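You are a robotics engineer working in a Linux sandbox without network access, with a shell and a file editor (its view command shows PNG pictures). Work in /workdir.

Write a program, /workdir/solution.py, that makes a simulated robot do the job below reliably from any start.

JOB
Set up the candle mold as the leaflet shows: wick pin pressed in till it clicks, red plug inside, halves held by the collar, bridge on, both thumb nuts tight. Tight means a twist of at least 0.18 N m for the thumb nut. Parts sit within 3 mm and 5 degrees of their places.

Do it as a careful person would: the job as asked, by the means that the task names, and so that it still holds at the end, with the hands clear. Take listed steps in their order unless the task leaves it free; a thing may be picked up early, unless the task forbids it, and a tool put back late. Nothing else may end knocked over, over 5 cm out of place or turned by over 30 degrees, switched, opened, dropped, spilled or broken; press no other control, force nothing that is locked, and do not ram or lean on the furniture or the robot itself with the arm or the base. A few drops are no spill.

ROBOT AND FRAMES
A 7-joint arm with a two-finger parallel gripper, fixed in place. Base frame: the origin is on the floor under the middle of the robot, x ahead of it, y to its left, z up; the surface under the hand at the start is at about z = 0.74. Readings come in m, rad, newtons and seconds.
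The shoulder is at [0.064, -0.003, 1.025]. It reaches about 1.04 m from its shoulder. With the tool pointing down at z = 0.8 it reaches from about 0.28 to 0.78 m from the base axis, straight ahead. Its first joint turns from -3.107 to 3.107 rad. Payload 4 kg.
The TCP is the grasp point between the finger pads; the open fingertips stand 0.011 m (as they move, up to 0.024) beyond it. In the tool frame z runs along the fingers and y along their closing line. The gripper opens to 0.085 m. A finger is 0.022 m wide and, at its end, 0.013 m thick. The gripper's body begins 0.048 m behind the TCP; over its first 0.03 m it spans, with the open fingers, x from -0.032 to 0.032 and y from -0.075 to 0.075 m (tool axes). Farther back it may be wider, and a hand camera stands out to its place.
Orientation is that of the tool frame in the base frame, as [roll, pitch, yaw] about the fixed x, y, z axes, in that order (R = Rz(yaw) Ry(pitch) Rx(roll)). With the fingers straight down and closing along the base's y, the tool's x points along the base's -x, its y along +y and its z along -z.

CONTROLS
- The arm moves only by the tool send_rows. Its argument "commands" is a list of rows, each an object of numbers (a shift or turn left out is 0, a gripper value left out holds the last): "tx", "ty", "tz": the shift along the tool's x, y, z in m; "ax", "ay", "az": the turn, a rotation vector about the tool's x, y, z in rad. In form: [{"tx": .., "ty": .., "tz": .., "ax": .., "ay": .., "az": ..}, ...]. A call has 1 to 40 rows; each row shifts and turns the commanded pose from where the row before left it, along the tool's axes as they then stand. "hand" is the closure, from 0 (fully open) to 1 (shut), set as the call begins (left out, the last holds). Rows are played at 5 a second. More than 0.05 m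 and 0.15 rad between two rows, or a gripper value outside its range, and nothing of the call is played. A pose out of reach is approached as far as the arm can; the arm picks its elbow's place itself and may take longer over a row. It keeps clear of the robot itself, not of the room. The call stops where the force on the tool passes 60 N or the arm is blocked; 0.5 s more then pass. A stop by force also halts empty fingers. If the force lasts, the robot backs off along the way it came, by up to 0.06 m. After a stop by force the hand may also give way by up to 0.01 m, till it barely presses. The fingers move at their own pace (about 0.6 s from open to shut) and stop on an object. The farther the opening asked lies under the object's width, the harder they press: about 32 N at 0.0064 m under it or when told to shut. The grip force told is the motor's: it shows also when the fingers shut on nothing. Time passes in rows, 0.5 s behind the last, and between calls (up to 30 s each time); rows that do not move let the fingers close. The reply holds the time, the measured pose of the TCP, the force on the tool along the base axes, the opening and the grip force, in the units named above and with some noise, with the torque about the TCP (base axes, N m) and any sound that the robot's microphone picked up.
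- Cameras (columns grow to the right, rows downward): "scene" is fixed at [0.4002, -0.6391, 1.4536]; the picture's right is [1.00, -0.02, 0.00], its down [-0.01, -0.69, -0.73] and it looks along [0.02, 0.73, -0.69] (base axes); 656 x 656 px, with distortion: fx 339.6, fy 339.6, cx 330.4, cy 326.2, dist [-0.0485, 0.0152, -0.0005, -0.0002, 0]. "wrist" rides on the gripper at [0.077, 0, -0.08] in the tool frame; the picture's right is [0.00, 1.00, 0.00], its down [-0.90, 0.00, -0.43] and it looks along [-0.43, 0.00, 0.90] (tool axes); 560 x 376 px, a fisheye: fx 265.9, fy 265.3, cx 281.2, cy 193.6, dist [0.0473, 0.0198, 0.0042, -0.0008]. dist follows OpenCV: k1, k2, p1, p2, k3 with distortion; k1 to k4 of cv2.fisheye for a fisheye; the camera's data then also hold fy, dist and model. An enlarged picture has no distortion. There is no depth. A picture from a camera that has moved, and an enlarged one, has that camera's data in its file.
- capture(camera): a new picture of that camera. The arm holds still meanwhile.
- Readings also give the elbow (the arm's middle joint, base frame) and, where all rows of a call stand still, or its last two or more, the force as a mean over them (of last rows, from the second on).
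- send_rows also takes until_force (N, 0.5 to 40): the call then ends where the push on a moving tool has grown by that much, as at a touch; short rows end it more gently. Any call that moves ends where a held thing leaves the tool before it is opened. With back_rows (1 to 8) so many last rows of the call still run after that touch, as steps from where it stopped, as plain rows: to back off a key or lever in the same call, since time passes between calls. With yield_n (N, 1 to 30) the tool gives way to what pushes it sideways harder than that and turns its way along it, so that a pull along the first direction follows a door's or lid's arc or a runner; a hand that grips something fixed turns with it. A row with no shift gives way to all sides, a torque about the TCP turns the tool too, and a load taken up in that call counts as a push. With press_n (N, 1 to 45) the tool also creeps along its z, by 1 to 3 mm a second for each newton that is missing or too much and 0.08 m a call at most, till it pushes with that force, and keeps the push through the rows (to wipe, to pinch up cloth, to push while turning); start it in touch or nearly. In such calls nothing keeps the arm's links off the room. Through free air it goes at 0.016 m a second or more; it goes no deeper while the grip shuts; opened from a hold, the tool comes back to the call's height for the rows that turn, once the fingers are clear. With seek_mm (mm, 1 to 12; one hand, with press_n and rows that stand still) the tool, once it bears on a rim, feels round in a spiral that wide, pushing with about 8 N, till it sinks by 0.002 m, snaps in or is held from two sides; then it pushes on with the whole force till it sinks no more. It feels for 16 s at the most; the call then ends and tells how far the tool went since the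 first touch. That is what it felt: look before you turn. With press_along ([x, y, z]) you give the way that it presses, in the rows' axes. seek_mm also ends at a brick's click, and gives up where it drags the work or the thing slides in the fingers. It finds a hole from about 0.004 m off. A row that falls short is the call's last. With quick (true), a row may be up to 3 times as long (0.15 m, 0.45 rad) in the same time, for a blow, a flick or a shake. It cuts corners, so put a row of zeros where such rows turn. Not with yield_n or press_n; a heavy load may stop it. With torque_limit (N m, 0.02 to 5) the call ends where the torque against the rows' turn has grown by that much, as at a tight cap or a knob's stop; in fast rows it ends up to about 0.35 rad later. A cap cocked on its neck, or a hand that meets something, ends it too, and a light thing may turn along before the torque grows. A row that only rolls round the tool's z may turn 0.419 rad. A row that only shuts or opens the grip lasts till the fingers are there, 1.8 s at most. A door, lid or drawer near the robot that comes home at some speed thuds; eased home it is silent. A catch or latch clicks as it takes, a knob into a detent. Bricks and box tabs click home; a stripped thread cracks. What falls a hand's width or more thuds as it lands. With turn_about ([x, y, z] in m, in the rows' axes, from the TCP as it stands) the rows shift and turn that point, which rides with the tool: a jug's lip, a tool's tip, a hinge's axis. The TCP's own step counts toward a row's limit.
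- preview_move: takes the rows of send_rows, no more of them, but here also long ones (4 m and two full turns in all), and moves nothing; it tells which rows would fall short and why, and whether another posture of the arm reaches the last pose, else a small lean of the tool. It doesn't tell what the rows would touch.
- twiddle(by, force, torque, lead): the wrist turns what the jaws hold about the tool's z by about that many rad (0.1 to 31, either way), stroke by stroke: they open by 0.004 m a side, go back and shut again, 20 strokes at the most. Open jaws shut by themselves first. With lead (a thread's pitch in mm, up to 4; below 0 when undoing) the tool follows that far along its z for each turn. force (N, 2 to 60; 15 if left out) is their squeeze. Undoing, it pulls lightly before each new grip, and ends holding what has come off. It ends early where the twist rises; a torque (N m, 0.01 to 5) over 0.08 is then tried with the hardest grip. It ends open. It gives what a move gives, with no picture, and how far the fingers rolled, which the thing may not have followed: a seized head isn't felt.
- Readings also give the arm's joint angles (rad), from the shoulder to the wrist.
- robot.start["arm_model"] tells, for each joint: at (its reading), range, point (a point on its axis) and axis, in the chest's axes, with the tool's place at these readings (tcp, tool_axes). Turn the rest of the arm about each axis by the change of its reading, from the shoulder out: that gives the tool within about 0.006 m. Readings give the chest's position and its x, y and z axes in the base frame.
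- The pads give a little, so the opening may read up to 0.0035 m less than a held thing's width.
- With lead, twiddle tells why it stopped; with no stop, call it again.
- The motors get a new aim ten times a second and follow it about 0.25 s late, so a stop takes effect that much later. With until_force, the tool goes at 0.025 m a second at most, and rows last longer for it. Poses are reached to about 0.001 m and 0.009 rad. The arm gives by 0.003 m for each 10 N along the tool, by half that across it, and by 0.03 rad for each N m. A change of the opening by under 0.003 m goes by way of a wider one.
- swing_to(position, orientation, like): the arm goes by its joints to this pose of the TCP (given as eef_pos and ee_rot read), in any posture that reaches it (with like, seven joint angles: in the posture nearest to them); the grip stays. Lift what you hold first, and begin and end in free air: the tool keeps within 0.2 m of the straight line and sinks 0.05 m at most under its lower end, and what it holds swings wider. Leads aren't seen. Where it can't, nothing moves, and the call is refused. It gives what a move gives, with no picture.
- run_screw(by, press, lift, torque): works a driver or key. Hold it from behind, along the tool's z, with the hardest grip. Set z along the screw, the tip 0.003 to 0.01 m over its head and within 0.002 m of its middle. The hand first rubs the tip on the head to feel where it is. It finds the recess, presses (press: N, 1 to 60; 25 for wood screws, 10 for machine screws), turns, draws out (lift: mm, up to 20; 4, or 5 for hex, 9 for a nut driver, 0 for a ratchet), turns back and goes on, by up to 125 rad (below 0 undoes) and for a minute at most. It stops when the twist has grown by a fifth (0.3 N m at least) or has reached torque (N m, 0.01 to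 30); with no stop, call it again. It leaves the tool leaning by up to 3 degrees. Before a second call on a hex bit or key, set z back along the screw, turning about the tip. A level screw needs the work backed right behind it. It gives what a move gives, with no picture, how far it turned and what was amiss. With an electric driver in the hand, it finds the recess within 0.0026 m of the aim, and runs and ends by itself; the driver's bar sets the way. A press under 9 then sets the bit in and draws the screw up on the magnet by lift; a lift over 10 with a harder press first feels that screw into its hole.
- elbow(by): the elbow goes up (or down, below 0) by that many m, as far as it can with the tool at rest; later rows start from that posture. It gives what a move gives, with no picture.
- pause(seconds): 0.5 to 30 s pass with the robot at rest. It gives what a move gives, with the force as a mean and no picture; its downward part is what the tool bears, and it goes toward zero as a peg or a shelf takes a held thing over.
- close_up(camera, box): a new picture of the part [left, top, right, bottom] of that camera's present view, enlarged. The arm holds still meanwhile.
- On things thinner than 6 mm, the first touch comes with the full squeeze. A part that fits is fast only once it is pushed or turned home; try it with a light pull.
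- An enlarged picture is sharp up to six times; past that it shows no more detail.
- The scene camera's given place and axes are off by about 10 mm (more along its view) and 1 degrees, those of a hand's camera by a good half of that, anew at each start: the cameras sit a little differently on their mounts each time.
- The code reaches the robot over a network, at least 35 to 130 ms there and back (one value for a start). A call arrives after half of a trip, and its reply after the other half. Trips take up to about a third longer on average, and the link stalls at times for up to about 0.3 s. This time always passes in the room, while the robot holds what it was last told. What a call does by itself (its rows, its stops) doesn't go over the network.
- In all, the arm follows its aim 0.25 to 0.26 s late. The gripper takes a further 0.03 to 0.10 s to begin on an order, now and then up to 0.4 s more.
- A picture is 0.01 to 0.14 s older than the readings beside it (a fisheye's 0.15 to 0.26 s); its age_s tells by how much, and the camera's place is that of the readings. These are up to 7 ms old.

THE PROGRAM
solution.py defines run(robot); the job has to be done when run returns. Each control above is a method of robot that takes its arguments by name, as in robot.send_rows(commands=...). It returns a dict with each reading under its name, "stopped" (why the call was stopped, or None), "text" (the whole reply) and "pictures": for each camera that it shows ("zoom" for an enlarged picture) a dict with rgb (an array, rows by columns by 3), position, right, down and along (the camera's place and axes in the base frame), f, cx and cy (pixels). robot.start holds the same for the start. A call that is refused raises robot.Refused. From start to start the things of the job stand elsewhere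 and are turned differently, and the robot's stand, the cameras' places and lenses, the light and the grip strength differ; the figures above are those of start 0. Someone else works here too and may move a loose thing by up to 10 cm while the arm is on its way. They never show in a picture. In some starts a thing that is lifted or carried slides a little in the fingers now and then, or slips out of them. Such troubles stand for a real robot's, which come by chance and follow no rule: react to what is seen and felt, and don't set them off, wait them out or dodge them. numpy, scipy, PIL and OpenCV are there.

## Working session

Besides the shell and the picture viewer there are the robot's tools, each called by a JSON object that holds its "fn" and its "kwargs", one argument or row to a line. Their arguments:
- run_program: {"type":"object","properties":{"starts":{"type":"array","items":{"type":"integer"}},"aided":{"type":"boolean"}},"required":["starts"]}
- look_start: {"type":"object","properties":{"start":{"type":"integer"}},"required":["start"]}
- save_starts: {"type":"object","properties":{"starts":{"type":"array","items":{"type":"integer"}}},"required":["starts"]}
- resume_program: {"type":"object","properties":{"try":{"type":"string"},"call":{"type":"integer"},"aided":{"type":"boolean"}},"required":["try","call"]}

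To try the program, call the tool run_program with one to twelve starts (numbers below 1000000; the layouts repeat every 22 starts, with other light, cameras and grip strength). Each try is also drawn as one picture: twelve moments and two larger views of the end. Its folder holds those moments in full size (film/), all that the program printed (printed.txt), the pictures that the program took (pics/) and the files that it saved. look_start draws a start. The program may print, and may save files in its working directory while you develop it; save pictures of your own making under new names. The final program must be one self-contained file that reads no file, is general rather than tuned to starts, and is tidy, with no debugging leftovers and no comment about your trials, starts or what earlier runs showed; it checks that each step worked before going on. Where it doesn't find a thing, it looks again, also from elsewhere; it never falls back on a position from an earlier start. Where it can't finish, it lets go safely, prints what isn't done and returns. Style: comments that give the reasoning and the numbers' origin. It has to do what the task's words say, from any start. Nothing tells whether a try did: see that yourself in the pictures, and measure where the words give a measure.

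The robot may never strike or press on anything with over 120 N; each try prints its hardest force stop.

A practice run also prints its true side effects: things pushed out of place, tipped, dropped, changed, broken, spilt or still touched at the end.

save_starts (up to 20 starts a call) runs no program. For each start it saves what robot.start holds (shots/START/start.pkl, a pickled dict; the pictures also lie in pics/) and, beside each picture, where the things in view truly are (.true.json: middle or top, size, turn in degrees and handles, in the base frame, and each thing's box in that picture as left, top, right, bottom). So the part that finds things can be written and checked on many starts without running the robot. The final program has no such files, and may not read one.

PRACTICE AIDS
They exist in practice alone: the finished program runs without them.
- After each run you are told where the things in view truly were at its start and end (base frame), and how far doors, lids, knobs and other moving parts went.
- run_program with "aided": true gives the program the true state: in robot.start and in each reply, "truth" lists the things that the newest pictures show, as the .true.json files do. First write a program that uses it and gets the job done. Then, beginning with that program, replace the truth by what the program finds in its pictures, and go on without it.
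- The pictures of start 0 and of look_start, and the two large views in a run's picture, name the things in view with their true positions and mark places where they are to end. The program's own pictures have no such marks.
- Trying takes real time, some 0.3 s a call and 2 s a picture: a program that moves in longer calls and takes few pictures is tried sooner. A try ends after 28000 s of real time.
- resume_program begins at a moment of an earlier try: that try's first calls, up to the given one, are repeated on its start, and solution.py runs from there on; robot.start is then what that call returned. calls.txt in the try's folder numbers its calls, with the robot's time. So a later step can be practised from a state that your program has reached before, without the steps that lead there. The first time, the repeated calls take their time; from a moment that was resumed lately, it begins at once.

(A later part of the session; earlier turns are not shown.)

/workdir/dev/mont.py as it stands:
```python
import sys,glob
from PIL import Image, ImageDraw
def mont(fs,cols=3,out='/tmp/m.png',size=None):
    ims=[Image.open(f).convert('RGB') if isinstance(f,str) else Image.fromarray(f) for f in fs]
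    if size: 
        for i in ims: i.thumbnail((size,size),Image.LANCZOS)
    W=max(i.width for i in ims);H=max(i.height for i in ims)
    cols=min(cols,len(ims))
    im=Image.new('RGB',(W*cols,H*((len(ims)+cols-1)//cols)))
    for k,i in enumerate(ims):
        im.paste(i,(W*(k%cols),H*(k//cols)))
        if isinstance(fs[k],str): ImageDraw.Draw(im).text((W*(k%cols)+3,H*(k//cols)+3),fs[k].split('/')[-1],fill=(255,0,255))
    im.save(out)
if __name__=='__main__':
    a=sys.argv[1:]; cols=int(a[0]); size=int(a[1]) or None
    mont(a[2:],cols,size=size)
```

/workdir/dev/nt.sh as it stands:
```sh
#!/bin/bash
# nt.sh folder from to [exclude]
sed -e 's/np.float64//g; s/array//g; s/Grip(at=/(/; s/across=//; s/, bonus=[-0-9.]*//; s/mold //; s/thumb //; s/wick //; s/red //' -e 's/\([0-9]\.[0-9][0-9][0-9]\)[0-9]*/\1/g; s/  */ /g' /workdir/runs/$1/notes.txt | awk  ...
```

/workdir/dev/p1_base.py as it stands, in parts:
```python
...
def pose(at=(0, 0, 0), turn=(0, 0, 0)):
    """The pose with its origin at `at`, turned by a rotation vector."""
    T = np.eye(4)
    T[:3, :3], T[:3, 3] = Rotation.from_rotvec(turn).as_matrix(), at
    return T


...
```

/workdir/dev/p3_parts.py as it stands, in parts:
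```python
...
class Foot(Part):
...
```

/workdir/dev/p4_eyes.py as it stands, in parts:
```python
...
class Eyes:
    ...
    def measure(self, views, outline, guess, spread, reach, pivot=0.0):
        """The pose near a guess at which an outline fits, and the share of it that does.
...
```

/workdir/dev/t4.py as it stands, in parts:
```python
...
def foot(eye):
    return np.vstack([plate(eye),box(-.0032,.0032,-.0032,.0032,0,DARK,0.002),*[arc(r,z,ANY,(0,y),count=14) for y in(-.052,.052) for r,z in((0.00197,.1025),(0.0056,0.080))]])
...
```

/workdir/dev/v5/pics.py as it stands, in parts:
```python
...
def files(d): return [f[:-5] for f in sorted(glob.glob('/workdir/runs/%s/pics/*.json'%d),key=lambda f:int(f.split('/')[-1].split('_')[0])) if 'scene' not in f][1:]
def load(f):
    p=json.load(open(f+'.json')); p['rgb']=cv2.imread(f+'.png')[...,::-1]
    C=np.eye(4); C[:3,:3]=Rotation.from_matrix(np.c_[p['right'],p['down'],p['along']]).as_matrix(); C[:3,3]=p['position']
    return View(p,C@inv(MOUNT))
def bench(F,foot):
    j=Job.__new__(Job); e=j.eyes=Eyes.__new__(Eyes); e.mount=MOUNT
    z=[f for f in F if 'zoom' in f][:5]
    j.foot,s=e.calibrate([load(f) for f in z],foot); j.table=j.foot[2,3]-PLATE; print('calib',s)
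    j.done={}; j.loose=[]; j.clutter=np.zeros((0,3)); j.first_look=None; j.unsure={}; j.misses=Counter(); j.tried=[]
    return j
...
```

{"fn": "run_program", "kwargs": {
  "starts": [141,144,145,146,147,148,149,150,151,152],
  "aided": true
}}

```text
start 141: the program ran to its end; ended at 117 s after 65 calls; force stops 0; side effects: none; picture: runs/037_start141/film.png
truly, at the start (base frame, m): mold plug middle [0.554, 0.362, 0.749], turned -60.0 degrees; mold half middle [0.615, 0.448, 0.78], turned 77.0 degrees; mold half middle [0.632, 0.367, 0.78], turned -143.0 degrees; mold collar middle [0.585, 0.12, 0.749], turned -78.0 degrees; wick bridge middle [0.726, 0.013, 0.746], turned 117.0 degrees; wick pin middle [0.758, 0.456, 0.804], turned -180.0 degrees; thumb nut middle [0.548, -0.07, 0.748], turned -64.0 degrees; thumb nut middle [0.696, -0.103, 0.748], turned -56.0 degrees
truly, at the end (base frame, m): mold plug middle [0.554, 0.362, 0.749], turned -60.0 degrees; mold half middle [0.615, 0.448, 0.78], turned 77.0 degrees; mold half middle [0.632, 0.367, 0.78], turned -143.0 degrees; mold collar middle [0.585, 0.12, 0.749], turned -78.0 degrees; wick bridge middle [0.726, 0.013, 0.746], turned 117.0 degrees; wick pin middle [0.691, 0.221, 0.803], turned 179.0 degrees; thumb nut middle [0.548, -0.07, 0.748], turned -64.0 degrees; thumb nut middle [0.696, -0.103, 0.748], turned -56.0 degrees; mold foot middle [0.69, 0.22, 0.799], turned -90.0 degrees; leaflet middle [0.945, 0.266, 0.873], turned -99.0 degrees; clay bowl bead middle [0.72, -0.185, 0.751], turned -70.0 degrees; clay wheel bead middle [0.63, -0.185, 0.748], turned -70.0 degrees
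pin done

start 144: the program ran to its end; ended at 507 s after 204 calls; force stops 0; side effects: none; picture: runs/037_start144/film.png
truly, at the start (base frame, m): mold plug middle [0.559, 0.143, 0.749], turned 154.0 degrees; mold half middle [0.752, 0.08, 0.78], turned 131.0 degrees; mold half middle [0.471, 0.101, 0.78], turned -153.0 degrees; mold collar middle [0.52, -0.073, 0.749], turned -54.0 degrees; wick bridge middle [0.767, -0.043, 0.746], turned -108.0 degrees; wick pin middle [0.708, 0.256, 0.804], turned 180.0 degrees; thumb nut middle [0.611, -0.259, 0.748], turned -150.0 degrees; thumb nut middle [0.594, -0.196, 0.748], turned 93.0 degrees; mold foot middle [0.64, 0.02, 0.799], turned -90.0 degrees
truly, at the end (base frame, m): mold plug middle [0.559, 0.143, 0.749], turned 154.0 degrees; mold half middle [0.752, 0.08, 0.78], turned 131.0 degrees; mold half middle [0.471, 0.101, 0.78], turned -153.0 degrees; mold collar middle [0.52, -0.073, 0.749], turned -54.0 degrees; wick bridge middle [0.767, -0.043, 0.746], turned -108.0 degrees; wick pin middle [0.641, 0.019, 0.804], turned 16.0 degrees; thumb nut middle [0.611, -0.259, 0.748], turned -150.0 degrees; thumb nut middle [0.594, -0.196, 0.748], turned 93.0 degrees; mold foot middle [0.64, 0.02, 0.799], turned -90.0 degrees; leaflet middle [0.924, -0.055, 0.873], turned -89.0 degrees; clay bowl bead middle [0.67, -0.385, 0.751], turned -70.0 degrees; clay wheel bead middle [0.58, -0.385, 0.748], turned -70.0 degrees
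press the pin in: the wick pin slipped out of the fingers
press the pin in: the wick pin slipped out of the fingers
pin done

start 145: the program ran to its end; ended at 424 s after 180 calls; force stops 0; side effects: none; picture: runs/037_start145/film.png
truly, at the start (base frame, m): mold plug middle [0.457, 0.172, 0.749], turned 102.0 degrees; mold half middle [0.741, 0.134, 0.78], turned 29.0 degrees; mold half middle [0.437, 0.353, 0.78], turned 70.0 degrees; mold collar middle [0.44, -0.01, 0.749], turned 173.0 degrees; wick bridge middle [0.707, -0.053, 0.746], turned 0.0 degrees; wick pin middle [0.709, 0.356, 0.804], turned 180.0 degrees; thumb nut middle [0.423, -0.118, 0.748], turned -15.0 degrees; thumb nut middle [0.716, -0.135, 0.748], turned -100.0 degrees; clay wheel bead middle [0.58, -0.285, 0.748], turned -70.0 degrees; clay bowl bead middle [0.67, -0.285, 0.751], turned -70.0 degrees; clay ball bead middle [0.58, -0.37, 0.755], turned -70.0 degrees; mold foot middle [0.64, 0.12, 0.799], turned -90.0 degrees; clay barrel bead middle [0.66, -0.37, 0.749], turned -70.0 degrees
truly, at the end (base frame, m): mold plug middle [0.457, 0.172, 0.749], turned 102.0 degrees; mold half middle [0.741, 0.134, 0.78], turned 29.0 degrees; mold half middle [0.437, 0.353, 0.78], turned 70.0 degrees; mold collar middle [0.44, -0.01, 0.749], turned 173.0 degrees; wick bridge middle [0.707, -0.053, 0.746], turned 0.0 degrees; wick pin middle [0.64, 0.12, 0.803], turned -63.0 degrees; thumb nut middle [0.423, -0.118, 0.748], turned -15.0 degrees; thumb nut middle [0.716, -0.135, 0.748], turned -100.0 degrees; mold foot middle [0.64, 0.12, 0.799], turned -90.0 degrees; leaflet middle [0.927, 0.16, 0.873], turned -86.0 degrees; clay bowl bead middle [0.67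, -0.285, 0.751], turned -70.0 degrees; clay wheel bead middle [0.58, -0.285, 0.748], turned -70.0 degrees
press the pin in: the wick pin slipped out of the fingers
press the pin in: the wick pin slipped out of the fingers
pin done

start 146: the program ran to its end; ended at 525 s after 224 calls; force stops 0; side effects: none; picture: runs/037_start146/film.png
truly, at the start (base frame, m): mold plug middle [0.549, 0.318, 0.749], turned 18.0 degrees; mold half middle [0.761, 0.139, 0.78], turned 108.0 degrees; mold half middle [0.591, 0.388, 0.78], turned -180.0 degrees; mold collar middle [0.529, -0.029, 0.749], turned -42.0 degrees; wick bridge middle [0.754, -0.023, 0.746], turned -64.0 degrees; wick pin middle [0.709, 0.406, 0.804], turned 180.0 degrees; thumb nut middle [0.628, 0.01, 0.748], turned 133.0 degrees; thumb nut middle [0.761, -0.144, 0.748], turned 128.0 degrees; mold foot middle [0.64, 0.17, 0.799], turned -90.0 degrees
truly, at the end (base frame, m): mold plug middle [0.549, 0.318, 0.749], turned 18.0 degrees; mold half middle [0.761, 0.139, 0.78], turned 108.0 degrees; mold half middle [0.591, 0.388, 0.78], turned -180.0 degrees; mold collar middle [0.529, -0.029, 0.749], turned -42.0 degrees; wick bridge middle [0.754, -0.023, 0.746], turned -64.0 degrees; wick pin middle [0.641, 0.171, 0.802], turned 108.0 degrees; thumb nut middle [0.628, 0.01, 0.748], turned 133.0 degrees; thumb nut middle [0.761, -0.144, 0.748], turned 128.0 degrees; mold foot middle [0.64, 0.17, 0.799], turned -90.0 degrees; leaflet middle [0.915, 0.075, 0.873], turned -90.0 degrees; clay bowl bead middle [0.67, -0.235, 0.751], turned -70.0 degrees; clay wheel bead middle [0.58, -0.235, 0.748], turned -70.0 degrees
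press the pin in: the wick pin slipped out of the fingers
press the pin in: the wick pin slipped out of the fingers
press the pin in: the wick pin slipped out of the fingers
pin done

start 147: the program ran to its end; ended at 436 s after 176 calls; force stops 0; side effects: none; picture: runs/037_start147/film.png
truly, at the start (base frame, m): mold plug middle [0.464, 0.254, 0.749], turned -57.0 degrees; mold half middle [0.586, 0.405, 0.78], turned 98.0 degrees; mold half middle [0.655, 0.239, 0.78], turned 84.0 degrees; mold collar middle [0.563, 0.025, 0.749], turned -16.0 degrees; wick bridge middle [0.742, -0.028, 0.746], turned 175.0 degrees; wick pin middle [0.759, 0.356, 0.804], turned 180.0 degrees; thumb nut middle [0.531, -0.07, 0.748], turned 159.0 degrees; thumb nut middle [0.634, -0.073, 0.748], turned 83.0 degrees; clay wheel bead middle [0.63, -0.285, 0.748], turned -70.0 degrees; clay ball bead middle [0.63, -0.37, 0.755], turned -70.0 degrees
truly, at the end (base frame, m): mold plug middle [0.464, 0.254, 0.749], turned -57.0 degrees; mold half middle [0.586, 0.405, 0.78], turned 98.0 degrees; mold half middle [0.655, 0.239, 0.78], turned 84.0 degrees; mold collar middle [0.563, 0.025, 0.749], turned -16.0 degrees; wick bridge middle [0.742, -0.028, 0.746], turned 175.0 degrees; wick pin middle [0.691, 0.12, 0.802], turned -75.0 degrees; thumb nut middle [0.531, -0.07, 0.748], turned 159.0 degrees; thumb nut middle [0.634, -0.073, 0.748], turned 83.0 degrees; mold foot middle [0.69, 0.12, 0.799], turned -90.0 degrees; leaflet middle [0.976, 0.208, 0.873], turned -85.0 degrees; clay bowl bead middle [0.72, -0.285, 0.751], turned -70.0 degrees; clay wheel bead middle [0.63, -0.285, 0.748], turned -70.0 degrees
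press the pin in: the wick pin slipped out of the fingers
press the pin in: the wick pin slipped out of the fingers
pin done

start 148: the program ran to its end; ended at 257 s after 140 calls; force stops 0; side effects: none; picture: runs/037_start148/film.png
truly, at the start (base frame, m): mold plug middle [0.524, 0.082, 0.749], turned 139.0 degrees; mold half middle [0.514, 0.187, 0.78], turned 49.0 degrees; mold half middle [0.732, -0.017, 0.78], turned 178.0 degrees; mold collar middle [0.454, -0.004, 0.749], turned -94.0 degrees; wick bridge middle [0.684, -0.132, 0.746], turned -172.0 degrees; wick pin middle [0.708, 0.306, 0.804], turned 180.0 degrees; thumb nut middle [0.641, -0.251, 0.748], turned 180.0 degrees; thumb nut middle [0.671, -0.188, 0.748], turned 76.0 degrees; clay wheel bead middle [0.58, -0.335, 0.748], turned -70.0 degrees; clay ball bead middle [0.58, -0.42, 0.755], turned -70.0 degrees; clay bowl bead middle [0.67, -0.335, 0.751], turned -70.0 degrees; clay barrel bead middle [0.66, -0.42, 0.749], turned -70.0 degrees; clay bird middle [0.735, -0.38, 0.763], turned -90.0 degrees; totem foot middle [0.63, -0.55, 0.761], turned -90.0 degrees
truly, at the end (base frame, m): mold plug middle [0.524, 0.082, 0.749], turned 139.0 degrees; mold half middle [0.514, 0.187, 0.78], turned 49.0 degrees; mold half middle [0.732, -0.017, 0.78], turned 178.0 degrees; mold collar middle [0.454, -0.004, 0.749], turned -94.0 degrees; wick bridge middle [0.684, -0.132, 0.746], turned -172.0 degrees; wick pin middle [0.641, 0.069, 0.802], turned -148.0 degrees; thumb nut middle [0.641, -0.251, 0.748], turned 180.0 degrees; thumb nut middle [0.671, -0.188, 0.748], turned 76.0 degrees; mold foot middle [0.64, 0.07, 0.799], turned -90.0 degrees; leaflet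 middle [0.936, 0.035, 0.873], turned -94.0 degrees; clay bowl bead middle [0.67, -0.335, 0.751], turned -70.0 degrees; clay wheel bead middle [0.58, -0.335, 0.748], turned -70.0 degrees
press the pin in: the wick pin slipped out of the fingers
press the pin in: the wick pin slipped out of the fingers
pin done

start 149: the program ran to its end; ended at 523 s after 213 calls; force stops 0; side effects: none; picture: runs/037_start149/film.png
truly, at the start (base frame, m): mold plug middle [0.585, 0.192, 0.749], turned -83.0 degrees; mold half middle [0.629, 0.289, 0.78], turned -88.0 degrees; mold half middle [0.469, 0.277, 0.78], turned 104.0 degrees; mold collar middle [0.511, 0.008, 0.749], turned 164.0 degrees; wick bridge middle [0.709, -0.094, 0.746], turned -85.0 degrees; wick pin middle [0.708, 0.306, 0.804], turned 180.0 degrees; thumb nut middle [0.517, -0.078, 0.748], turned -94.0 degrees; thumb nut middle [0.575, -0.14, 0.748], turned -65.0 degrees; mold foot middle [0.64, 0.07, 0.799], turned -90.0 degrees
truly, at the end (base frame, m): mold plug middle [0.585, 0.192, 0.749], turned -83.0 degrees; mold half middle [0.629, 0.289, 0.78], turned -88.0 degrees; mold half middle [0.469, 0.277, 0.78], turned 104.0 degrees; mold collar middle [0.511, 0.008, 0.749], turned 164.0 degrees; wick bridge middle [0.709, -0.094, 0.746], turned -85.0 degrees; wick pin middle [0.642, 0.07, 0.804], turned 64.0 degrees; thumb nut middle [0.517, -0.078, 0.748], turned -94.0 degrees; thumb nut middle [0.575, -0.14, 0.748], turned -65.0 degrees; mold foot middle [0.64, 0.07, 0.799], turned -90.0 degrees; leaflet middle [0.896, 0.169, 0.873], turned -98.0 degrees; clay bowl bead middle [0.67, -0.335, 0.751], turned -70.0 degrees; clay wheel bead middle [0.58, -0.335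, 0.748], turned -70.0 degrees
press the pin in: the wick pin slipped out of the fingers
press the pin in: the wick pin slipped out of the fingers
pin done

start 150: the program ran to its end; ended at 526 s after 219 calls; force stops 0; side effects: none; picture: runs/037_start150/film.png
truly, at the start (base frame, m): mold plug middle [0.46, 0.132, 0.749], turned 121.0 degrees; mold half middle [0.651, 0.325, 0.78], turned 147.0 degrees; mold half middle [0.639, 0.229, 0.78], turned -23.0 degrees; mold collar middle [0.513, -0.055, 0.749], turned -56.0 degrees; wick bridge middle [0.705, -0.126, 0.746], turned 33.0 degrees; wick pin middle [0.708, 0.256, 0.804], turned 180.0 degrees; thumb nut middle [0.509, -0.239, 0.748], turned -136.0 degrees; thumb nut middle [0.642, -0.311, 0.748], turned 80.0 degrees; mold foot middle [0.64, 0.02, 0.799], turned -90.0 degrees
truly, at the end (base frame, m): mold plug middle [0.46, 0.132, 0.749], turned 121.0 degrees; mold half middle [0.651, 0.325, 0.78], turned 147.0 degrees; mold half middle [0.639, 0.229, 0.78], turned -23.0 degrees; mold collar middle [0.505, -0.055, 0.749], turned -50.0 degrees; wick bridge middle [0.705, -0.126, 0.746], turned 33.0 degrees; wick pin middle [0.642, 0.02, 0.802], turned 20.0 degrees; thumb nut middle [0.509, -0.239, 0.748], turned -136.0 degrees; thumb nut middle [0.642, -0.311, 0.748], turned 80.0 degrees; mold foot middle [0.64, 0.02, 0.799], turned -90.0 degrees; leaflet middle [0.92, 0.025, 0.873], turned -85.0 degrees; clay bowl bead middle [0.67, -0.385, 0.751], turned -70.0 degrees; clay wheel bead middle [0.58, -0.385, 0.748], turned -70.0 degrees
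press the pin in: the wick pin slipped out of the fingers
press the pin in: the wick pin slipped out of the fingers
pin done

start 151: the program ran to its end; ended at 1681 s after 555 calls; force stops 0; side effects: none; picture: runs/037_start151/film.png
truly, at the start (base frame, m): mold plug middle [0.607, 0.219, 0.749], turned 22.0 degrees; mold half middle [0.517, 0.191, 0.78], turned -136.0 degrees; mold half middle [0.473, 0.101, 0.78], turned -38.0 degrees; mold collar middle [0.539, -0.126, 0.749], turned 34.0 degrees; wick bridge middle [0.676, -0.098, 0.746], turned 159.0 degrees; wick pin middle [0.708, 0.306, 0.804], turned 180.0 degrees; thumb nut middle [0.521, -0.242, 0.748], turned 64.0 degrees; thumb nut middle [0.685, -0.199, 0.748], turned 33.0 degrees; mold foot middle [0.64, 0.07, 0.799], turned -90.0 degrees
truly, at the end (base frame, m): mold plug middle [0.607, 0.219, 0.749], turned 22.0 degrees; mold half middle [0.517, 0.191, 0.78], turned -136.0 degrees; mold half middle [0.473, 0.101, 0.78], turned -38.0 degrees; mold collar middle [0.539, -0.126, 0.749], turned 34.0 degrees; wick bridge middle [0.676, -0.098, 0.746], turned 159.0 degrees; wick pin middle [0.63, 0.043, 0.82], turned 153.0 degrees; thumb nut middle [0.521, -0.242, 0.748], turned 64.0 degrees; thumb nut middle [0.685, -0.199, 0.748], turned 33.0 degrees; mold foot middle [0.64, 0.07, 0.799], turned -90.0 degrees
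press the pin in: the wick pin slipped out of the fingers
press the pin in: no wick pin is to be seen
press the pin in: no wick pin is to be seen
press the pin in: no wick pin is to be seen
press the pin in: no wick pin is to be seen
press the pin in: no wick pin is to be seen
press the pin in: no wick pin is to be seen
press the pin in: no wick pin is to be seen
Not done: press the pin in; put the plug on; stand the first half; stand the second half; slide the collar on; lay the bridge on; start the first nut; tighten the first nut; start the second nut; tighten the second nut; try the first nut again

start 152: the program ran to its end; ended at 543 s after 221 calls; force stops 0; side effects: none; picture: runs/037_start152/film.png
truly, at the start (base frame, m): mold plug middle [0.446, 0.465, 0.749], turned -51.0 degrees; mold half middle [0.493, 0.377, 0.78], turned 27.0 degrees; mold half middle [0.535, 0.212, 0.78], turned 12.0 degrees; mold collar middle [0.604, 0.13, 0.749], turned -91.0 degrees; wick bridge middle [0.71, 0.124, 0.746], turned 75.0 degrees; wick pin middle [0.709, 0.556, 0.804], turned 180.0 degrees; thumb nut middle [0.587, 0.058, 0.748], turned 129.0 degrees; thumb nut middle [0.53, 0.036, 0.748], turned -63.0 degrees
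truly, at the end (base frame, m): mold plug middle [0.446, 0.465, 0.749], turned -51.0 degrees; mold half middle [0.493, 0.377, 0.78], turned 27.0 degrees; mold half middle [0.583, 0.22, 0.751], turned -91.0 degrees; mold collar middle [0.604, 0.13, 0.749], turned -91.0 degrees; wick bridge middle [0.71, 0.124, 0.746], turned 75.0 degrees; wick pin middle [0.642, 0.32, 0.802], turned -105.0 degrees; thumb nut middle [0.587, 0.058, 0.748], turned 129.0 degrees; thumb nut middle [0.53, 0.036, 0.748], turned -63.0 degrees; mold foot middle [0.64, 0.32, 0.799], turned -90.0 degrees; leaflet middle [0.928, 0.374, 0.873], turned -82.0 degrees; clay bowl bead middle [0.67, -0.085, 0.751], turned -70.0 degrees; clay wheel bead middle [0.58, -0.085, 0.748], turned -70.0 degrees
press the pin in: the wick pin slipped out of the fingers
press the pin in: the wick pin slipped out of the fingers
pin done
```

```bash
cd /workdir; dev/nt.sh 037_start151 40 200; echo; dev/nt.sh 037_start152 40 230; grep -l blocked runs/03*/notes.txt
```

```text
[40 t=76] sight pin 1.000 [-0.15 -0.01 -0. ] | err [ 0.5 0.1 -0.2] tilt 1.8/2
[44 t=82] shut pin 0.005
[47 t=87] foot 0.909 [-0.11 0.26 0. ] 0.909 | err [-0.1 -0.1 0.3] tilt 0.0/0
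 ## drop ['pin', 'present', -1, 0.56] at [0.63 0.04 0.98]
[50 t=91] setback press the pin in the pin slipped out of the fingers
[54 t=101] foot 0.962 [ 0.13 -0.42 0. ] 0.962 | err [ 0.1 -0.6 0.3] tilt 0.0/0
[71 t=120] traces pin 0.013 [0.63 0.04]
[81 t=157] located pin 0.273 [(0.0), (0.0)] [-0.01 -0.01 -1. ] | err [ 0.1 -0.8 -6.1] tilt 179.1/0
[81 t=157] traces pin 0.003 [0.69 0.1 ]
[92 t=195] located pin -0.000 [(0.0), (0.0)] [-0.02 0.26 0.97] | err [ 91.1 61.1 -24.2] tilt 15.2/0
[92 t=195] traces pin 0.003 [0.7 0.01]
[102 t=235] located pin 0.004 [(0.0), (0.0)] [0.01 0.04 1. ] | err [ 54.1 -75.9 -22.1] tilt 2.3/0
[102 t=235] traces pin 0.001 [0.75 0.14]
[112 t=269] located pin -0.006 [(0.0), (0.0)] [ 0.15 -0.28 -0.95] | err [167.9 104.4 -24.9] tilt 161.4/0
[112 t=269] traces pin 0.001 [ 0.76 -0.03]
[122 t=308] located pin 0.000 [(0.0), (0.0)] [-0.49 0.86 -0.15] | err [392.8 64.3 -69.6] tilt 98.6/0
[122 t=308] setback press the pin in no pin is to be seen
[128 t=336] foot 0.955 [-0.04 0.29 0. ] 0.955 | err [ 0. -0.3 0.3] tilt 0.0/0
[144 t=356] traces pin 0.016 [0.63 0.04]
[154 t=393] located pin 0.278 [(0.0), (0.0)] [-0.01 -0.01 -1. ] | err [-0.4 -0.2 -6.3] tilt 179.4/0
[154 t=393] traces pin 0.004 [0.68 0.1 ]
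[164 t=428] located pin 0.145 [(0.0), (0.0)] [-0.02 0.07 1. ] | err [13.1 76.6 -7.2] tilt 4.2/0
[164 t=428] traces pin 0.002 [0.69 0.01]
[174 t=465] located pin -0.000 [(0.0), (0.0)] [ 0.2 -0.12 0.97] | err [ 95.1 -46. -23.4] tilt 13.8/0
[174 t=465] traces pin 0.002 [0.71 0.3 ]
[184 t=500] located pin 0.000 [(0.0), (0.0)] [-0.25 -0.14 0.96] | err [119.9 257. -24.5] tilt 16.9/0
[184 t=500] traces pin 0.001 [0.75 0.13]
[195 t=537] located pin 0.000 [(0.0), (0.0)] [ 0.41 0.66 -0.63] | err [424.9 155.4 -42.3] tilt 129.3/0
[195 t=537] setback press the pin in no pin is to be seen
[200 t=562] foot 0.962 [-0.3 -0.02 0. ] 0.962 | err [-0.3 -0.3 0.3] tilt 0.0/0

[41 t=82] sight pin 1.000 [0.28 0. 0.01] | err [-0.4 -0.7 -0.2] tilt 1.9/2
[50 t=94] shut pin 0.005
 ## drop ['pin', 'check_foot', -1, 0.57] at [0.64 0.35 0.98]
[54 t=102] setback press the pin in the pin slipped out of the fingers
[58 t=112] foot 0.970 [0.1 0.25 0. ] 0.970 | err [ 0.2 -0.1 0.3] tilt 0.0/0
[75 t=132] traces pin 0.025 [0.59 0.38]
[86 t=168] located pin 0.813 [(7.0), (2.0)] [-0.99 0.1 0. ] | err [-0.4 -0.4 -0.7] tilt 90.0/90
[86 t=168] take pin -0.006 [0.65 0.35 0.76] tilt 0.000 ((0, 0, 0.091), ([0., 1., 0.]), width=0.005) [ 1. -0. -0.]
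[96 t=204] shut pin 0.005
[113 t=250] located pin 0.866 [(6.0), (2.0)] [-1. 0.09 -0. ] | err [ 0.6 -0.3 0. ] tilt 90.2/90
[113 t=250] take pin 0.005 [0.41 0.22 0.74] tilt 1.000 ((0, 0, 0.091), ([0., 1., 0.]), width=0.005) None
[126 t=294] shut pin 0.005
 ## drop ['pin', 'check_foot', -1, 0.6] at [0.5 0.24 0.97]
[130 t=302] setback press the pin in the pin slipped out of the fingers
[135 t=315] foot 0.947 [-0.06 0.1 0. ] 0.947 | err [ 0.2 -0. 0.3] tilt 0.0/0
[151 t=334] traces pin 0.055 [0.54 0.27]
[161 t=371] located pin 0.844 [(6.0), (2.0)] [-0.32 -0.93 0.16] | err [0.2 0. 0.2] tilt 80.5/81
[161 t=371] take pin -0.012 [0.51 0.25 0.74] tilt 0.000 ((0, 0, 0.06), ([0., 1., 0.]), width=0.005) [ 1. -0. -0.]
[171 t=410] shut pin 0.005
[189 t=457] located pin 0.870 [(6.0), (2.0)] [ 0.33 -0.95 -0. ] | err [-0.3 0.3 0. ] tilt 90.0/90
[189 t=457] take pin 0.004 [0.47 0.21 0.74] tilt 1.000 ((0, 0, 0.091), ([0., 1., 0.]), width=0.005) None
[197 t=503] shut pin 0.005
[201 t=515] foot 0.849 [-0.13 -0.18 0. ] 0.871 | err [ 0. -0.2 0.3] tilt 0.0/0
[203 t=517] hold pin 0.988 0.975 [0.86 0.95 0. ] [-0.05 -0.54 -0. ] | err [-0.1 0.5 -0.1] tilt 0.7/0
[210 t=529] hold pin 0.963 0.963 [0.09 0.21 0. ] [ 0.18 -0.06 -0. ] | err [ 0.2 -0.2 0.3] tilt 0.2/1
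[214 t=534] pin [0. 0. 0.] [ 0.91 -0.54 0.04] [0.2, 0.0, 0.4]
[215 t=534] hold pin 0.825 0.825 [-2.12 -0.79 0.03] [-0.5 1.32 -0. ] | err [0.1 0.4 0.3] tilt 1.5/2
[218 t=538] pin [0. 0. 0.] [ 0.45 -0.4 -3.19] [0.4, 0.6, 0.1]
 !! [219 t=540] ['heard: snap']
[219 t=540] pressed 20 -0.219 [-0.2, 0.4, 7.0] True
```

```bash
cd /workdir; ls runs/037_start151/pics | grep zoom.png | head -20 | tr '\n' ' '; python3 dev/mont.py 4 380 runs/037_start151/n054_foot.jpg runs/037_start151/n081_located.jpg $(ls runs/037_start151/pics/*_zoom.png | sed -n '11,15p') runs/037_start152/n113_located.jpg runs/037_start152/n135_foot.jpg runs/037_start152/n161_located.jpg runs/037_start152/n189_located.jpg runs/037_start152/n201_foot.jpg; python3 - <<'EOF'
import pickle,numpy as np
L=pickle.load(open('/workdir/runs/037_start152/log.pkl','rb'))
last=None
for i,(n,kw,r) in enumerate(L):
    if r.get('truth') and r['pictures']:
        h=[(np.round(t['centre'],3).tolist(),t.get('tilt')) for t in r['truth'] if t['name']=='mold half' and t['centre'][1]<.3]
        if h and h!=last: print(i,n,h); last=h
for i in range(113,131):
    n,kw,r=L[i]; print(i,n,len(kw.get('commands',[])),np.round(r['eef_pos'],3),np.round(r['ee_rot'],2),r['ft_force'],np.round(r['elbow'],2),r['stopped'] and r['stopped'][:60], 'heard' in r['text'] and r['text'].partition('heard')[2][:30])
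EOF
```

```text
009_zoom.png 011_zoom.png 014_zoom.png 016_zoom.png 019_zoom.png 042_zoom.png 044_zoom.png 049_zoom.png 058_zoom.png 067_zoom.png 090_zoom.png 092_zoom.png 094_zoom.png 097_zoom.png 099_zoom.png 102_zoom.png 104_zoom.png 106_zoom.png 110_zoom.png 112_zoom.png 0 start [([0.535, 0.212, 0.78], 0)]
135 close_up [([0.583, 0.22, 0.751], 90)]Traceback (most recent call last):
  File "<stdin>", line 9, in <module>
KeyError: 'eef_pos'
```

View /tmp/m.png

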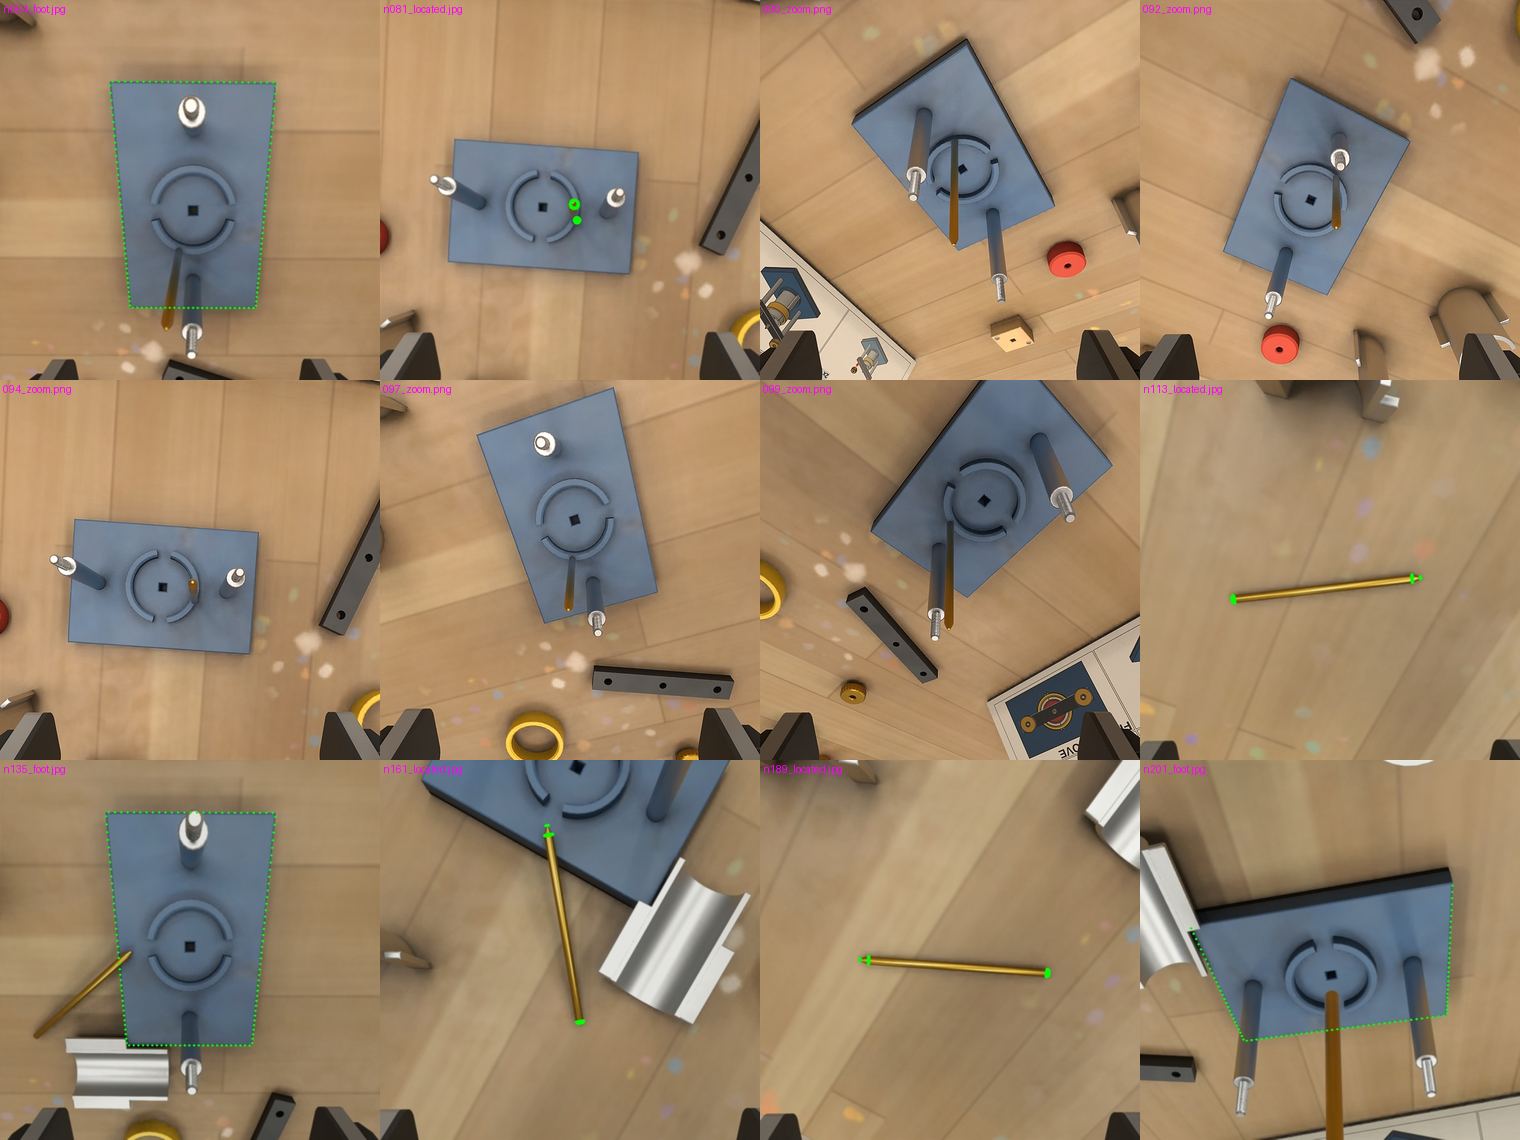

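```bash
cd /workdir/dev; cat lo1.py; python3 - <<'EOF'
import pickle,numpy as np
L=pickle.load(open('/workdir/runs/037_start152/log.pkl','rb'))
for i in range(113,132):
    n,kw,r=L[i]
    if 'eef_pos' in r: print(i,n,len(kw.get('commands',[])),np.round(r['eef_pos'],3),np.round(r['ee_rot'],2),r['ft_force'],r['moment'],np.round(r['elbow'],2),r['stopped'] and r['stopped'][:60], 'heard' in r['text'] and r['text'].partition('heard')[2][:30])
print([ (t['name'],t['centre'],t.get('turn')) for t in L[0][2]['truth'] if 'half' in t['name']])
for i in range(100,136):
    n,kw,r=L[i]
    if r['pictures']: print(i,[(t['centre'],t.get('tilt')) for t in r['truth'] if 'half' in t['name']])
EOF
```

```text
# relocate nuts offline: lo1.py run call...
from tr1 import *
d='/workdir/runs/'+sys.argv[1]; L,txt,nc,j=setup(d); N=pickle.load(open(d+'/notes.pkl','rb'))
caps=[i for i in range(nc,len(L)) if L[i][0]=='capture']
first=([vw(L,i) for i in caps[:8]],[Thing(Foot,j.foot)]+[t for _,t in things(L,caps[:8])])
built=[Thing(Foot,j.foot)]+[Thing(s.kind,j.foot@s.seat) for s in STEPS[:6]]
for n,a,T,tool,mount in N:
    if a[0]=='located' and a[1]=='thumb nut' and (n in map(int,sys.argv[2:]) or len(sys.argv)==2 and a[2]>.4):
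        idx=[]; i=n
        while len(idx)<5 and L[i][0] in('close_up','send_rows') and n-i<13:
            if L[i][0]=='close_up': idx.append(i)
            i-=1
        views=[vw(L,i) for i in idx]; tr=[t for i in idx for t in L[i][2]['truth'] if t['name']=='thumb nut']
        near=np.array(re.search(r'\[%d t=\d+\] views thumb nut \[(.*?)\]'%n,txt)[1].split(),float)
        im=j.eyes.novel(views,Nut,built,first,np.r_[near[:2],j.table]); F,c=j.eyes.locate(views,im,Nut,near,j.floor)
        e=min([(apply(F,centre_of(Nut))-t['centre'],t['tilt']) for t in tr],key=lambda q:norm(q[0]))
        print(n,'was c %.2f t %.0f'%(a[2],np.degrees(np.arccos(T[2,2]))),'now %.2f %s %.1f/%d'%(c,(e[0]*1e3).round(1),np.degrees(np.arccos(F[2,2])),e[1]),flush=True)
114 send_rows 16 [0.463 0.131 0.906] [ 3.14 -1.    2.11] [0.0, 0.2, -0.6] [0.0, 0.01, -0.01] [ 0.35 -0.27  1.16] None False
115 send_rows 28 [0.464 0.132 0.781] [-3.13 -1.    2.1 ] [0.2, -0.1, -0.2] [0.02, -0.03, -0.02] [ 0.37 -0.27  1.08] None False
116 send_rows 2 [0.464 0.131 0.782] [ 3.13 -1.    2.1 ] [0.4, -0.1, -0.5] [-0.01, -0.02, -0.02] [ 0.37 -0.27  1.08] None False
117 send_rows 2 [0.464 0.131 0.782] [ 3.14 -1.    2.1 ] [-0.3, -0.4, 0.9] [0.03, -0.01, -0.01] [ 0.37 -0.27  1.08] None False
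118 send_rows 2 [0.463 0.132 0.782] [ 3.13 -1.    2.1 ] [0.3, 0.2, 0.4] [-0.03, 0.02, -0.02] [ 0.37 -0.28  1.08] None False
119 send_rows 2 [0.465 0.131 0.782] [ 3.14 -1.    2.1 ] [-0.4, -0.4, 0.6] [0.03, -0.01, 0.01] [ 0.37 -0.28  1.08] None False
120 send_rows 4 [0.464 0.133 0.762] [-3.13 -1.    2.1 ] [0.5, 0.8, -0.4] [0.0, 0.02, 0.0] [ 0.38 -0.28  1.06] None False
121 send_rows 2 [0.464 0.13  0.764] [ 3.14 -1.    2.11] [-0.1, 0.4, 0.4] [0.02, 0.0, 0.0] [ 0.38 -0.28  1.07] None False
122 send_rows 2 [0.464 0.133 0.764] [ 3.14 -1.    2.11] [0.3, -0.1, -0.3] [0.05, 0.04, 0.0] [ 0.38 -0.27  1.06] None False
123 send_rows 2 [0.463 0.131 0.764] [ 3.14 -1.    2.11] [0.1, 0.2, 1.0] [0.03, 0.01, -0.03] [ 0.37 -0.28  1.06] None False
124 send_rows 2 [0.464 0.132 0.764] [ 3.14 -1.    2.11] [0.5, 0.6, -0.3] [-0.02, 0.0, -0.01] [ 0.37 -0.27  1.06] None False
125 send_rows 4 [0.464 0.132 0.762] [ 3.14 -1.    2.11] [-0.6, -0.9, 0.9] [0.01, 0.05, 0.03] [ 0.38 -0.28  1.06] stopped in row 3: the force on the tool changed by as much a False
126 send_rows 3 [0.464 0.131 0.762] [ 3.14 -1.    2.11] [-0.1, 0.4, 1.5] [0.02, 0.01, 0.01] [ 0.38 -0.28  1.06] None False
127 send_rows 6 [0.464 0.13  0.902] [ 3.14 -0.99  2.11] [-0.5, 0.5, -0.8] [0.0, 0.0, 0.02] [ 0.35 -0.27  1.16] None False
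128 send_rows 13 [0.503 0.236 0.975] [ 3.14 -0.02  2.86] [-0.5, 0.5, 0.3] [0.0, -0.01, -0.03] [ 0.36 -0.04  1.32] None False
129 send_rows 2 [0.503 0.236 0.976] [ 3.14 -0.02  2.86] [0.0, 0.4, -0.3] [0.01, -0.02, -0.02] [ 0.36 -0.04  1.32] None : thud
130 send_rows 4 [0.503 0.236 0.976] [ 3.14 -0.02  2.86] [-0.1, 0.9, 0.3] [0.01, -0.01, -0.02] [ 0.36 -0.04  1.32] None False
131 send_rows 3 [0.503 0.236 0.976] [ 3.14 -0.02  2.86] [-0.6, -0.3, 0.2] [0.01, 0.02, 0.03] [ 0.36 -0.04  1.32] None False
[('mold half', [0.493, 0.377, 0.78], None), ('mold half', [0.535, 0.212, 0.78], None)]
104 [([0.493, 0.377, 0.78], 0), ([0.535, 0.212, 0.78], 0)]
106 [([0.493, 0.377, 0.78], 0), ([0.535, 0.212, 0.78], 0)]
108 [([0.493, 0.377, 0.78], 0), ([0.535, 0.212, 0.78], 0)]
110 [([0.493, 0.377, 0.78], 0), ([0.535, 0.212, 0.78], 0)]
113 [([0.493, 0.377, 0.78], 0), ([0.535, 0.212, 0.78], 0)]
135 [([0.493, 0.377, 0.78], 0), ([0.583, 0.22, 0.751], 90)]
```

```bash
cd /workdir/dev; cat > /tmp/a.py <<'EOF'
from pics import *
F=files('036_start141')
j=bench(F,pose((.69,.22,.7555)))
print(j.foot[:3,3],j.table)
for f in F:
    if 'zoom' not in f: continue
    v=load(f)
    T,s=j.eyes.measure([v],Foot.plate,j.foot,.006*np.r_[1,1,0,0,0,10],.008)
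    n=f.split('/')[-1]
    if s>.75 and v.focal[0]<900: print(n,round(s,2),(T[:3,3]*1e3).round(1),np.degrees(np.arctan2(T[1,0],T[0,0])).round(1))
    if int(n.split('_')[0])>620: break
EOF
PYTHONPATH=. python3 /tmp/a.py
```

```text
Traceback (most recent call last):
  File "/tmp/a.py", line 1, in <module>
    from pics import *
  File "/workdir/dev/pics.py", line 9, in <module>
    for f in('p1_base','p2_fit','p3_parts','p4_eyes','p5_job'): exec(open('/workdir/dev/'+f+'.py').read())
                                                                ~~~~^^^^^^^^^^^^^^^^^^^^^^^^^^^^^^^^^^^^^^
  File "<string>", line 6, in <module>
ModuleNotFoundError: No module named 'cv2'
```

```bash
cd /workdir/dev; cp /tmp/a.py a1.py; python3 a1.py
```

```text
calib 0.8783943329397875
[0.69  0.22  0.755] 0.7392153054375565
009_zoom 0.96 [690.4 220.7 754.7] 0.0
011_zoom 0.97 [690.3 220.3 754.7] -0.0
014_zoom 0.92 [690.3 220.4 754.7] 0.0
016_zoom 0.98 [690.3 220.4 754.7] 0.0
019_zoom 0.86 [690.1 220.4 754.7] -0.0
061_zoom 0.9 [690.8 220.8 754.7] 0.1
063_zoom 0.8 [689.7 220.6 754.7] 0.0
071_zoom 0.98 [690.4 220.3 754.7] 0.0
092_zoom 0.91 [690.1 220.6 754.7] -0.0
094_zoom 0.95 [690.2 220.4 754.7] 0.0
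096_zoom 1.0 [689.9 220.4 754.7] -0.0
099_zoom 0.89 [690.  220.5 754.7] 0.0
102_zoom 0.86 [690.5 220.5 754.7] -0.0
144_zoom 0.98 [690.9 220.1 754.7] 0.2
172_zoom 1.0 [690.3 220.1 754.7] 0.1
186_zoom 0.98 [691.4 220.1 754.7] 0.6
231_zoom 0.98 [692.1 219.6 754.7] 1.0
306_zoom 0.98 [693.  219.5 754.7] 1.5
353_zoom 0.98 [693.8 219.2 754.7] 1.9
399_zoom 0.98 [694.3 219.2 754.7] 2.1
475_zoom 0.95 [694.5 218.9 754.7] 2.3
494_zoom 0.88 [690.4 218.9 754.7] 2.3
502_zoom 0.86 [694.8 219.  754.7] 2.0
543_zoom 0.88 [694.6 219.3 754.7] 2.4
546_zoom 0.75 [694.7 218.8 754.7] 2.4
553_zoom 0.84 [695.1 218.9 754.7] 2.4
616_zoom 1.0 [694.9 220.6 754.7] 2.3
621_zoom 0.91 [694.7 220.5 754.7] 2.1
```

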